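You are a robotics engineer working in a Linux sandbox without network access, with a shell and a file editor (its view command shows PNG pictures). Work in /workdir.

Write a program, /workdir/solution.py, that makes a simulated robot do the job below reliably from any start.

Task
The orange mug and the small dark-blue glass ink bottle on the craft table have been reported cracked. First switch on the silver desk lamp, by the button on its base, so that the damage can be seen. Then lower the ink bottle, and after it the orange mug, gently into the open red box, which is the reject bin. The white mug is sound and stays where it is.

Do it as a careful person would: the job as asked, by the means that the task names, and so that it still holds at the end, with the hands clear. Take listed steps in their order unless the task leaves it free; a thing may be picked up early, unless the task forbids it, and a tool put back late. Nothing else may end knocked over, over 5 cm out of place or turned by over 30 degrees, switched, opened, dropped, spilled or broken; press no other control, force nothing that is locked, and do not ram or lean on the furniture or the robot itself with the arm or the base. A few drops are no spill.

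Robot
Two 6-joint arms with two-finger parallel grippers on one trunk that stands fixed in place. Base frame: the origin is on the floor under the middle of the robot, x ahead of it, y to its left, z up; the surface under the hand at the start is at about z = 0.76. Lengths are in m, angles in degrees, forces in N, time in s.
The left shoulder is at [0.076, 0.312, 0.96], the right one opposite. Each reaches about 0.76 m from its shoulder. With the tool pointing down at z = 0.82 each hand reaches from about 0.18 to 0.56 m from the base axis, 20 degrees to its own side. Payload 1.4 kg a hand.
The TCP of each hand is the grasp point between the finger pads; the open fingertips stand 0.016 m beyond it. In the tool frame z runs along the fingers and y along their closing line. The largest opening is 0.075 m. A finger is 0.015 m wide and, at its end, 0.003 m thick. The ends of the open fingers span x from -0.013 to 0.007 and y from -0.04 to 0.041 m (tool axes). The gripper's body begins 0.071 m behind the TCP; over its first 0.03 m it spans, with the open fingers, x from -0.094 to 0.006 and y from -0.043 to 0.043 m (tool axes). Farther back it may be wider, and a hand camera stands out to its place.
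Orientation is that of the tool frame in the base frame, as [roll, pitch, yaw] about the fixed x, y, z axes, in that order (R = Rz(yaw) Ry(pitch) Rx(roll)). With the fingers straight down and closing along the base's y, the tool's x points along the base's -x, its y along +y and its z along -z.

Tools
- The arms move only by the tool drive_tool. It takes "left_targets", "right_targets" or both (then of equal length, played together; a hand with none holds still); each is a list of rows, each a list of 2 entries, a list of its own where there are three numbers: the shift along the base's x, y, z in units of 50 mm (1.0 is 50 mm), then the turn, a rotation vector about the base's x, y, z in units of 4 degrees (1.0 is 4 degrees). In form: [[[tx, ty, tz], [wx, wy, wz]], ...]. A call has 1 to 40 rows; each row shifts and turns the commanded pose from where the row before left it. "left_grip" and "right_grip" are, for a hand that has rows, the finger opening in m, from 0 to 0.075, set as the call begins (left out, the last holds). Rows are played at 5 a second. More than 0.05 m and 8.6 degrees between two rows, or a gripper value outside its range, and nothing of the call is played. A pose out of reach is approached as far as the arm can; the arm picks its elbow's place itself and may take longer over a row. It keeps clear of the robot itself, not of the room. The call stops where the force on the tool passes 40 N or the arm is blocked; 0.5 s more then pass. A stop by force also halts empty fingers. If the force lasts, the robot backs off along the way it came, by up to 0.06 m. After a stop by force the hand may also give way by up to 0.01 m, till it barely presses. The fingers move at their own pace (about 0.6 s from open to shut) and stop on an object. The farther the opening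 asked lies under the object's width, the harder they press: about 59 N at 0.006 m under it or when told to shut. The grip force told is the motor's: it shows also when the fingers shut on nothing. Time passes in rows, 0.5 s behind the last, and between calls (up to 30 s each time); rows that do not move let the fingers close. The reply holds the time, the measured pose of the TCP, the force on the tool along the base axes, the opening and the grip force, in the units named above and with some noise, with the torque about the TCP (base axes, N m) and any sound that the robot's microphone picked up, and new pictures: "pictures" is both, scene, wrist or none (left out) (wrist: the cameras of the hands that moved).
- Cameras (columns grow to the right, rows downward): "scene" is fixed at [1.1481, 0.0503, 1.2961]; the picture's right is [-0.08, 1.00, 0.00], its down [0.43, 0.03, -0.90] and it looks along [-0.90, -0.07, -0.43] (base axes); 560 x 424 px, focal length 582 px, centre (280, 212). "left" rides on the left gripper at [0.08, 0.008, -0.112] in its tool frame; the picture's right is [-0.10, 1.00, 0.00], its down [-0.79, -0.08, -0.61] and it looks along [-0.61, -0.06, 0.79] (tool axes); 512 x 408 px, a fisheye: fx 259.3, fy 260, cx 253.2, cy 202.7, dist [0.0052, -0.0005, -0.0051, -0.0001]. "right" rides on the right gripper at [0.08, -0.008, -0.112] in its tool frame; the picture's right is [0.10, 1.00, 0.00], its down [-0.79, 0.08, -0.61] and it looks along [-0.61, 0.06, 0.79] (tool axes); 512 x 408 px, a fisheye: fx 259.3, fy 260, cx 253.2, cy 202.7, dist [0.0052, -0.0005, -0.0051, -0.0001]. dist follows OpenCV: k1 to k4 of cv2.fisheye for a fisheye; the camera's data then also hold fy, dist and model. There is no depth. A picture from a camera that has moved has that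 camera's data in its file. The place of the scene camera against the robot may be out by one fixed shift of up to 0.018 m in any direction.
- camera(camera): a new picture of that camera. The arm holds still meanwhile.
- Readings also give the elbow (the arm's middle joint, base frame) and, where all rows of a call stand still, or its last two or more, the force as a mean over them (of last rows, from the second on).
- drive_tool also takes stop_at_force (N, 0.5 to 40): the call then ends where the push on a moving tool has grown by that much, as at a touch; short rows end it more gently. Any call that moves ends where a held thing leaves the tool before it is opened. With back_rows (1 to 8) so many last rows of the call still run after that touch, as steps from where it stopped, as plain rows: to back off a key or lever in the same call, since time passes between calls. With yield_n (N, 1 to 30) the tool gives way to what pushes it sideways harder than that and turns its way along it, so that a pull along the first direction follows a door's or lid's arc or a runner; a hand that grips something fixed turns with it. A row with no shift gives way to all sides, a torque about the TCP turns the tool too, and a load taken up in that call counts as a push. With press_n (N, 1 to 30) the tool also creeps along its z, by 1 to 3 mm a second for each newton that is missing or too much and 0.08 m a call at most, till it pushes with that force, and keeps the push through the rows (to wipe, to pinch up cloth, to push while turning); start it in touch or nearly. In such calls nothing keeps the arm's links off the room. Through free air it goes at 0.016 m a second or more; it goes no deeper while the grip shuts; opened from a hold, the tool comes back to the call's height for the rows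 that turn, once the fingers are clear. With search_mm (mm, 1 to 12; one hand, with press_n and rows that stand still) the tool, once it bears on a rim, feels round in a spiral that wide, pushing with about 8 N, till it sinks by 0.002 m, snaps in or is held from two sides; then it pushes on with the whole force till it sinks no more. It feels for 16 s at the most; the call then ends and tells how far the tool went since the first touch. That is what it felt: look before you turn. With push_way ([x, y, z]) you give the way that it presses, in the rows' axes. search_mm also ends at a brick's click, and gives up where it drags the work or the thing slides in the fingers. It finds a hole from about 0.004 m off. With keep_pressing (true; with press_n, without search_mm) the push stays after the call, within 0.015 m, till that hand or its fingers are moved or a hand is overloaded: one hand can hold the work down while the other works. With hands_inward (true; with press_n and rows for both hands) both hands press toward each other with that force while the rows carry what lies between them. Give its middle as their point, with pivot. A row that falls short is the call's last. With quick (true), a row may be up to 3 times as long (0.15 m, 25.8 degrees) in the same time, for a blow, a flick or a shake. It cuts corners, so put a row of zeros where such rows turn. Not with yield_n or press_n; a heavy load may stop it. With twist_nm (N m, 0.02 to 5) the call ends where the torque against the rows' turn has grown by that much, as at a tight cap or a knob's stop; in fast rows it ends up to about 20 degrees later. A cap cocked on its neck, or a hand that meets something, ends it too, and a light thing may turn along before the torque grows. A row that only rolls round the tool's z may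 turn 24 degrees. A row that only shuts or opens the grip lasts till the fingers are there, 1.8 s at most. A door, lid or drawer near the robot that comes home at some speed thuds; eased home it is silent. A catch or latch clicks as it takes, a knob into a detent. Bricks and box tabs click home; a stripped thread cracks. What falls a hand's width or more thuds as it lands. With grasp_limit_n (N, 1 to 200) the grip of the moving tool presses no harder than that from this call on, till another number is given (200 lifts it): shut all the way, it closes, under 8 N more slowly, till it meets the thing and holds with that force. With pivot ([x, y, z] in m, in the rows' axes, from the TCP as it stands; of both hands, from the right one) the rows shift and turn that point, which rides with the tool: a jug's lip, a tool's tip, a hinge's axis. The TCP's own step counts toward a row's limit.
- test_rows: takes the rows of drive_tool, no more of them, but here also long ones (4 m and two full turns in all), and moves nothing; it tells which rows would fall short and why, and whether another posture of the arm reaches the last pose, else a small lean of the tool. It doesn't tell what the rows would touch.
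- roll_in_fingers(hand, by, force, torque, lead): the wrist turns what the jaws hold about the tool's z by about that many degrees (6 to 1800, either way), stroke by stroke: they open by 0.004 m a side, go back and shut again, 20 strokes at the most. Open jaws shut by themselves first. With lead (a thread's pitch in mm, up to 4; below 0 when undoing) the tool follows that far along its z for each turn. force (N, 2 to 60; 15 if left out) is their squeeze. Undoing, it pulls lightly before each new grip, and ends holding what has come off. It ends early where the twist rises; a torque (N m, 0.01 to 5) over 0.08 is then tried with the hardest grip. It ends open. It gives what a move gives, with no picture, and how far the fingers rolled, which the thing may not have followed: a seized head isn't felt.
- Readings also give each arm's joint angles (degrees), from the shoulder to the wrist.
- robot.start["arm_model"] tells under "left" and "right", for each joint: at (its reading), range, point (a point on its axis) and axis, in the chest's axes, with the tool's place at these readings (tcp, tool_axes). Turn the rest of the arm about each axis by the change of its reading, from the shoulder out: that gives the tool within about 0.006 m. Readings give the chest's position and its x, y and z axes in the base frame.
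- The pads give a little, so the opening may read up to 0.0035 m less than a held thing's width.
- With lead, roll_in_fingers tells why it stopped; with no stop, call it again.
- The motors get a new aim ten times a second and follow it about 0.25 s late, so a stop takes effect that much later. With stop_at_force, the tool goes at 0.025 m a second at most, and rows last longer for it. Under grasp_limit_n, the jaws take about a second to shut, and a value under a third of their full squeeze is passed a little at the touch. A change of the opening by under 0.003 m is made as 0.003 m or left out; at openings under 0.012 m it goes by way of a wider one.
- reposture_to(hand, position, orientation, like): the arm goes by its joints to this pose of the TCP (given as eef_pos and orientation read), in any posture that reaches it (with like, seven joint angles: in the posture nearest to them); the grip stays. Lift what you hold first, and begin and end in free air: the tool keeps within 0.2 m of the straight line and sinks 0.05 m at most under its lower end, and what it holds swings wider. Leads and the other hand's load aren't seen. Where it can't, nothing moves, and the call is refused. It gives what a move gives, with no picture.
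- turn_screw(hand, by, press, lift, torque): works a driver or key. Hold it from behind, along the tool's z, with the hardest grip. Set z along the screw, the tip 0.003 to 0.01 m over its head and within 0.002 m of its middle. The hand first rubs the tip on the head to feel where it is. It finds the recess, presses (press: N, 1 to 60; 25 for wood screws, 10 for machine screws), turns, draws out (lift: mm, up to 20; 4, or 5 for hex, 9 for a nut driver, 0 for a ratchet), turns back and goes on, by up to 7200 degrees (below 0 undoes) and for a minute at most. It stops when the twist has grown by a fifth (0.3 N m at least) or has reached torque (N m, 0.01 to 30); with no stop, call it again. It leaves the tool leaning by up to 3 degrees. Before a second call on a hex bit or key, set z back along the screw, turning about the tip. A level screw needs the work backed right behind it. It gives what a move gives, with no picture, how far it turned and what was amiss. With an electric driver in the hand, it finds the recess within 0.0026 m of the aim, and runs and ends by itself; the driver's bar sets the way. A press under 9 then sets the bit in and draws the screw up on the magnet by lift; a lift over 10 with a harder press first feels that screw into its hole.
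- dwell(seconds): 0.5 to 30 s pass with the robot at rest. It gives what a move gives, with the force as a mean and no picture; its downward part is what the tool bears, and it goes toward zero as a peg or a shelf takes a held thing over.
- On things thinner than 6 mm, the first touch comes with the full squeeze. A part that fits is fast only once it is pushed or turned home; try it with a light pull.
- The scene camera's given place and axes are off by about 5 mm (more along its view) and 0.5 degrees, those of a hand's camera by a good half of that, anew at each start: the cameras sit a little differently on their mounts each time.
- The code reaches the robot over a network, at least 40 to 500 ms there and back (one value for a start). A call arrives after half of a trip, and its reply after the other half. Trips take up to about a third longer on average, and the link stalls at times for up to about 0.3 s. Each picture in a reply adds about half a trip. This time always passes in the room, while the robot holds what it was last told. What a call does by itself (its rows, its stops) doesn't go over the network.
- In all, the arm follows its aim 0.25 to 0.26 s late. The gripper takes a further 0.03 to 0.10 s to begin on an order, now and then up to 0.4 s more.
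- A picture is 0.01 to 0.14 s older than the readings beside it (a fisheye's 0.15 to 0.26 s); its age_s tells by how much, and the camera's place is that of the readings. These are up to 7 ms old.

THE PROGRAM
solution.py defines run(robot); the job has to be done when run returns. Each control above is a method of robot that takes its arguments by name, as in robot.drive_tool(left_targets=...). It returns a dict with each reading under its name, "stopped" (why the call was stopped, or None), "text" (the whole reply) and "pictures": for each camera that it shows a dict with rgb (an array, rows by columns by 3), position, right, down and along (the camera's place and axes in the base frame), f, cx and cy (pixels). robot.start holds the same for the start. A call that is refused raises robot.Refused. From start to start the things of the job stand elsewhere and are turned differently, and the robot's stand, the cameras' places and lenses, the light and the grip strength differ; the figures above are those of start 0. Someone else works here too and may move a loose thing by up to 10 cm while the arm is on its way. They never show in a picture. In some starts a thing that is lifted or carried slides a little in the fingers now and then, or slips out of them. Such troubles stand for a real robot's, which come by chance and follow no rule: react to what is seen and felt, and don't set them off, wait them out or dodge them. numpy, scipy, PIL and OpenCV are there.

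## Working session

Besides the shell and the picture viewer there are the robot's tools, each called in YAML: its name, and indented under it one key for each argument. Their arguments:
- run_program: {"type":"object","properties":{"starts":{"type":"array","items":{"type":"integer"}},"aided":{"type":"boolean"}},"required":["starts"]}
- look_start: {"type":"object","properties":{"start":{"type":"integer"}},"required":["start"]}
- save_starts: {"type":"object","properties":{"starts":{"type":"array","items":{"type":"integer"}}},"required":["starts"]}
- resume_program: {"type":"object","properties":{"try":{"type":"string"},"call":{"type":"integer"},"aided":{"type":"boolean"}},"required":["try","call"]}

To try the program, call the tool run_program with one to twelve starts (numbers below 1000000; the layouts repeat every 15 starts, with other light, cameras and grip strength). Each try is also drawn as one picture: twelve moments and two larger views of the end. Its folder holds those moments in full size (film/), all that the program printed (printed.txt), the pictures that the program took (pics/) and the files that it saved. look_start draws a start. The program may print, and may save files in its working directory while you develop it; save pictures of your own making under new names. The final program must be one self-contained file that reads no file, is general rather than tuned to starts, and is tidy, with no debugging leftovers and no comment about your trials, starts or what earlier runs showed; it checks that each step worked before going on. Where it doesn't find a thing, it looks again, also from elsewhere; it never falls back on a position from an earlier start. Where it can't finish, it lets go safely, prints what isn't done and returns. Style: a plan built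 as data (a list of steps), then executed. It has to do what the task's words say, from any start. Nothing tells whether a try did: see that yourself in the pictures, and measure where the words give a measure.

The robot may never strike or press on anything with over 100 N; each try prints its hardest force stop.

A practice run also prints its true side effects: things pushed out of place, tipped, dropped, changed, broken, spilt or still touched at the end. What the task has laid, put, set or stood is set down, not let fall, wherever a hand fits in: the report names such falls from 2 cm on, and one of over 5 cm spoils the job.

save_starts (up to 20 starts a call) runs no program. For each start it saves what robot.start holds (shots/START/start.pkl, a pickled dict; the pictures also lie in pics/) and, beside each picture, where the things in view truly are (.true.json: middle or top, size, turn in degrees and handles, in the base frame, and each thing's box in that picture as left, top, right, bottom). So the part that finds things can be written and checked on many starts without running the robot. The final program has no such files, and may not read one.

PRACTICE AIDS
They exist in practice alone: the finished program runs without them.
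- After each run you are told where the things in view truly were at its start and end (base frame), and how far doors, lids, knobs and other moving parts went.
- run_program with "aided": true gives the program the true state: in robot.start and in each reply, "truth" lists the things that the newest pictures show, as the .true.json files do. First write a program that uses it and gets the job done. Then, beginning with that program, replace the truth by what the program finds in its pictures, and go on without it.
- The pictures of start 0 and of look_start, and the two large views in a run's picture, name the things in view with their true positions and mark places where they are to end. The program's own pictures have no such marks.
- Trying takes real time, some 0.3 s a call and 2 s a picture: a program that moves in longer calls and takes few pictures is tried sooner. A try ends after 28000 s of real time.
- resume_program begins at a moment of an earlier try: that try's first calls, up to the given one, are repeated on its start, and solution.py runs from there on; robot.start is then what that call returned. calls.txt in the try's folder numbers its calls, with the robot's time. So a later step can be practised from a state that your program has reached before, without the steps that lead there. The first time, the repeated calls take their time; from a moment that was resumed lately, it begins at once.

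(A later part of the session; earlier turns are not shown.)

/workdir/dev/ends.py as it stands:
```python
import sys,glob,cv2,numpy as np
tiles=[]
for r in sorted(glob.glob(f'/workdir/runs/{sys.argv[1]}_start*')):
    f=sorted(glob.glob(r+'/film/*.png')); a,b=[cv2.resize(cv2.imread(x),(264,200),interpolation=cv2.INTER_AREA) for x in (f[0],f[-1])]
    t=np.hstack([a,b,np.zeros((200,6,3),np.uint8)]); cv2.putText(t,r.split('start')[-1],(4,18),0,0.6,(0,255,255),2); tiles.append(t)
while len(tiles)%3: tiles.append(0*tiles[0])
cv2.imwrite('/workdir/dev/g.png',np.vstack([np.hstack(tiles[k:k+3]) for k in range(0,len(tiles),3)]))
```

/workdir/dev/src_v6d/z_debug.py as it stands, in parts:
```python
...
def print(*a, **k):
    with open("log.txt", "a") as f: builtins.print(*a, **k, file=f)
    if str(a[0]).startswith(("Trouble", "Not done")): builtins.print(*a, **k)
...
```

```bash
cd /workdir && sed -n 28,70p runs/046_start517/calls.txt | cut -c1-160
```

```text
28 44.6 s drive_tool
29 44.9 s camera
30 48.3 s drive_tool
31 50.2 s drive_tool
32 52.8 s drive_tool
33 54.8 s drive_tool
34 56.5 s drive_tool
35 59.0 s drive_tool
36 59.3 s camera
37 64.1 s drive_tool
38 64.4 s camera
39 66.8 s drive_tool
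40 67.0 s camera
41 69.5 s drive_tool
42 69.7 s camera
43 72.1 s drive_tool
44 72.4 s camera
45 74.8 s drive_tool
46 75.0 s camera
47 77.5 s drive_tool
48 77.7 s camera
49 80.2 s drive_tool
50 80.4 s camera
51 82.8 s drive_tool
52 83.0 s camera
53 84.0 s camera
54 86.5 s drive_tool
55 86.7 s camera
56 89.1 s drive_tool
57 89.3 s camera
58 91.8 s drive_tool
59 92.0 s camera
60 94.5 s drive_tool
61 94.8 s camera
62 97.6 s drive_tool
63 97.9 s camera
64 100.5 s drive_tool
65 102.5 s drive_tool
66 104.4 s drive_tool
67 104.6 s camera
68 107.7 s drive_tool
69 109.4 s drive_tool
70 111.0 s drive_tool
```

```bash
cd /workdir && python3 dev/ends.py 047; cmp solution.py dev/final_v7.py && echo same
```

```text
same
```

View /workdir/dev/g.png

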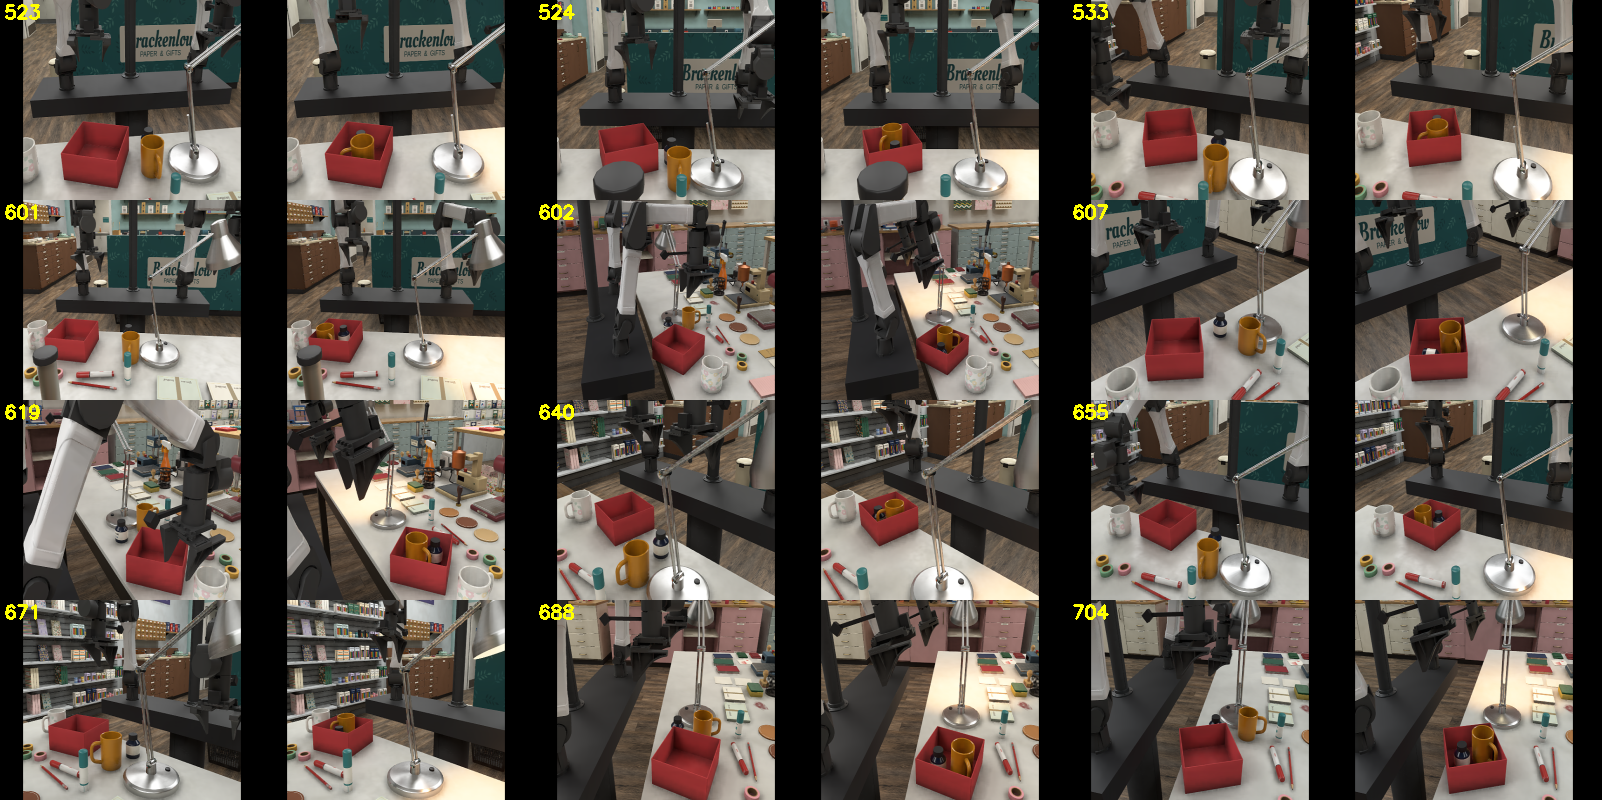

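View /workdir/runs/047_start607/film.png

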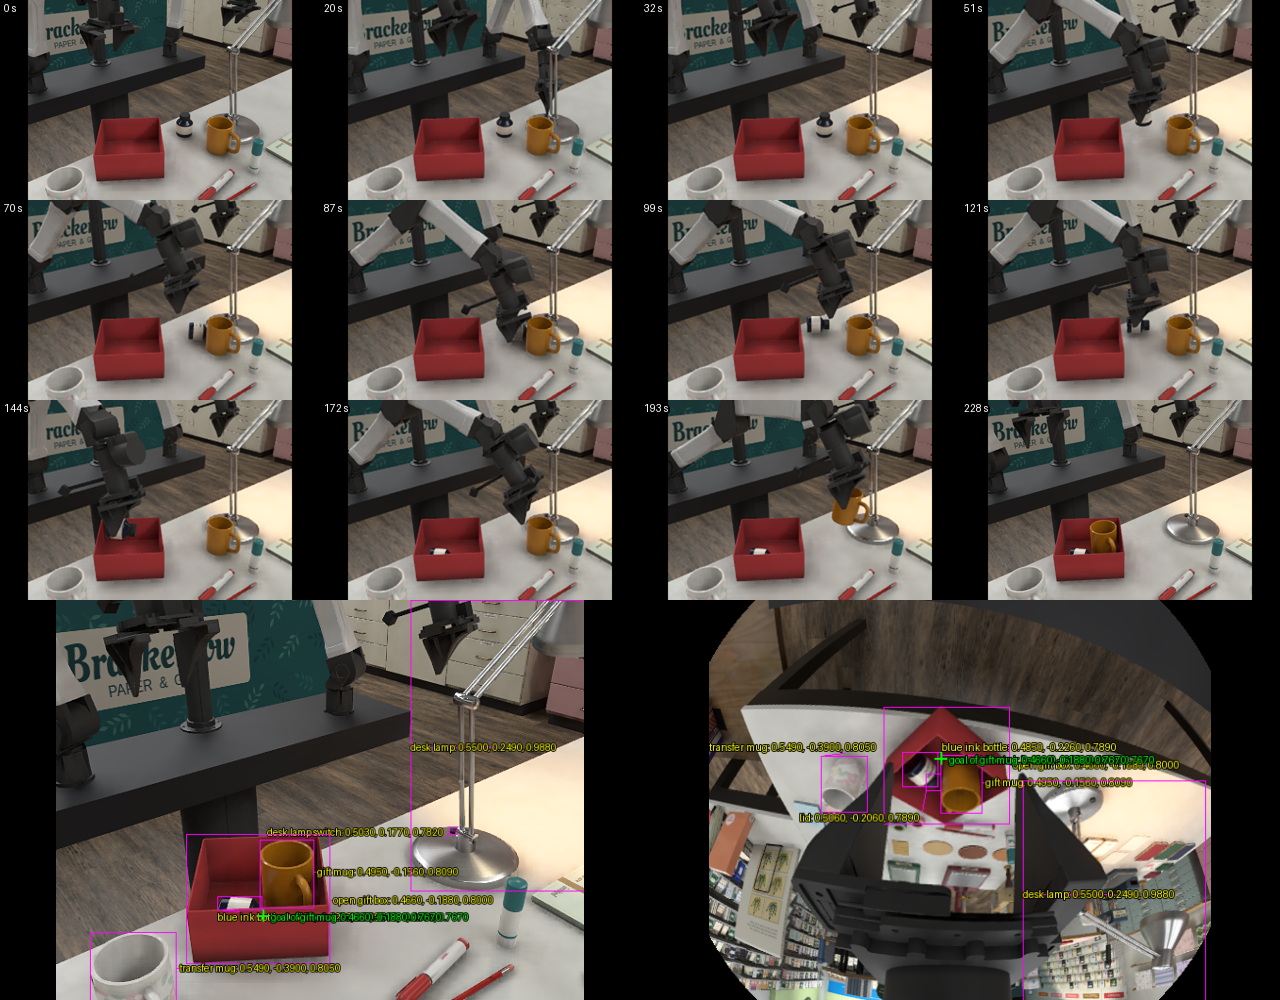

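```bash
cd /workdir && python3 - <<'E'
import glob,cv2,numpy as np
for r in sorted(glob.glob('runs/04[67]_start*')):
    f=sorted(glob.glob(r+'/film/*.png')); a,b=[cv2.GaussianBlur(cv2.imread(x).astype(np.float32),(0,0),2) for x in (f[0],f[-1])]
    table=(a.min(2)>130)&(a.max(2)-a.min(2)<25)
    lit=table&(b[...,2]>a[...,2]+25)&((b[...,2]-b[...,0])>(a[...,2]-a[...,0])+10)
    print(r[-3:],int(lit.sum()),end=' | ')
E
echo; cmp solution.py dev/final_v7.py && echo "solution.py is the tested file"; grep -c "SABOTAGE\|_DBG\|open(" solution.py
```

```text
510 17733 | 511 5751 | 512 15864 | 513 4695 | 514 13413 | 515 13303 | 516 11725 | 517 15171 | 519 16532 | 520 11742 | 521 11573 | 522 8099 | 523 9585 | 524 10054 | 533 6895 | 601 13314 | 602 7604 | 607 12892 | 619 11487 | 640 7473 | 655 9803 | 671 9196 | 688 14593 | 704 16373 | 
solution.py is the tested file
0
```

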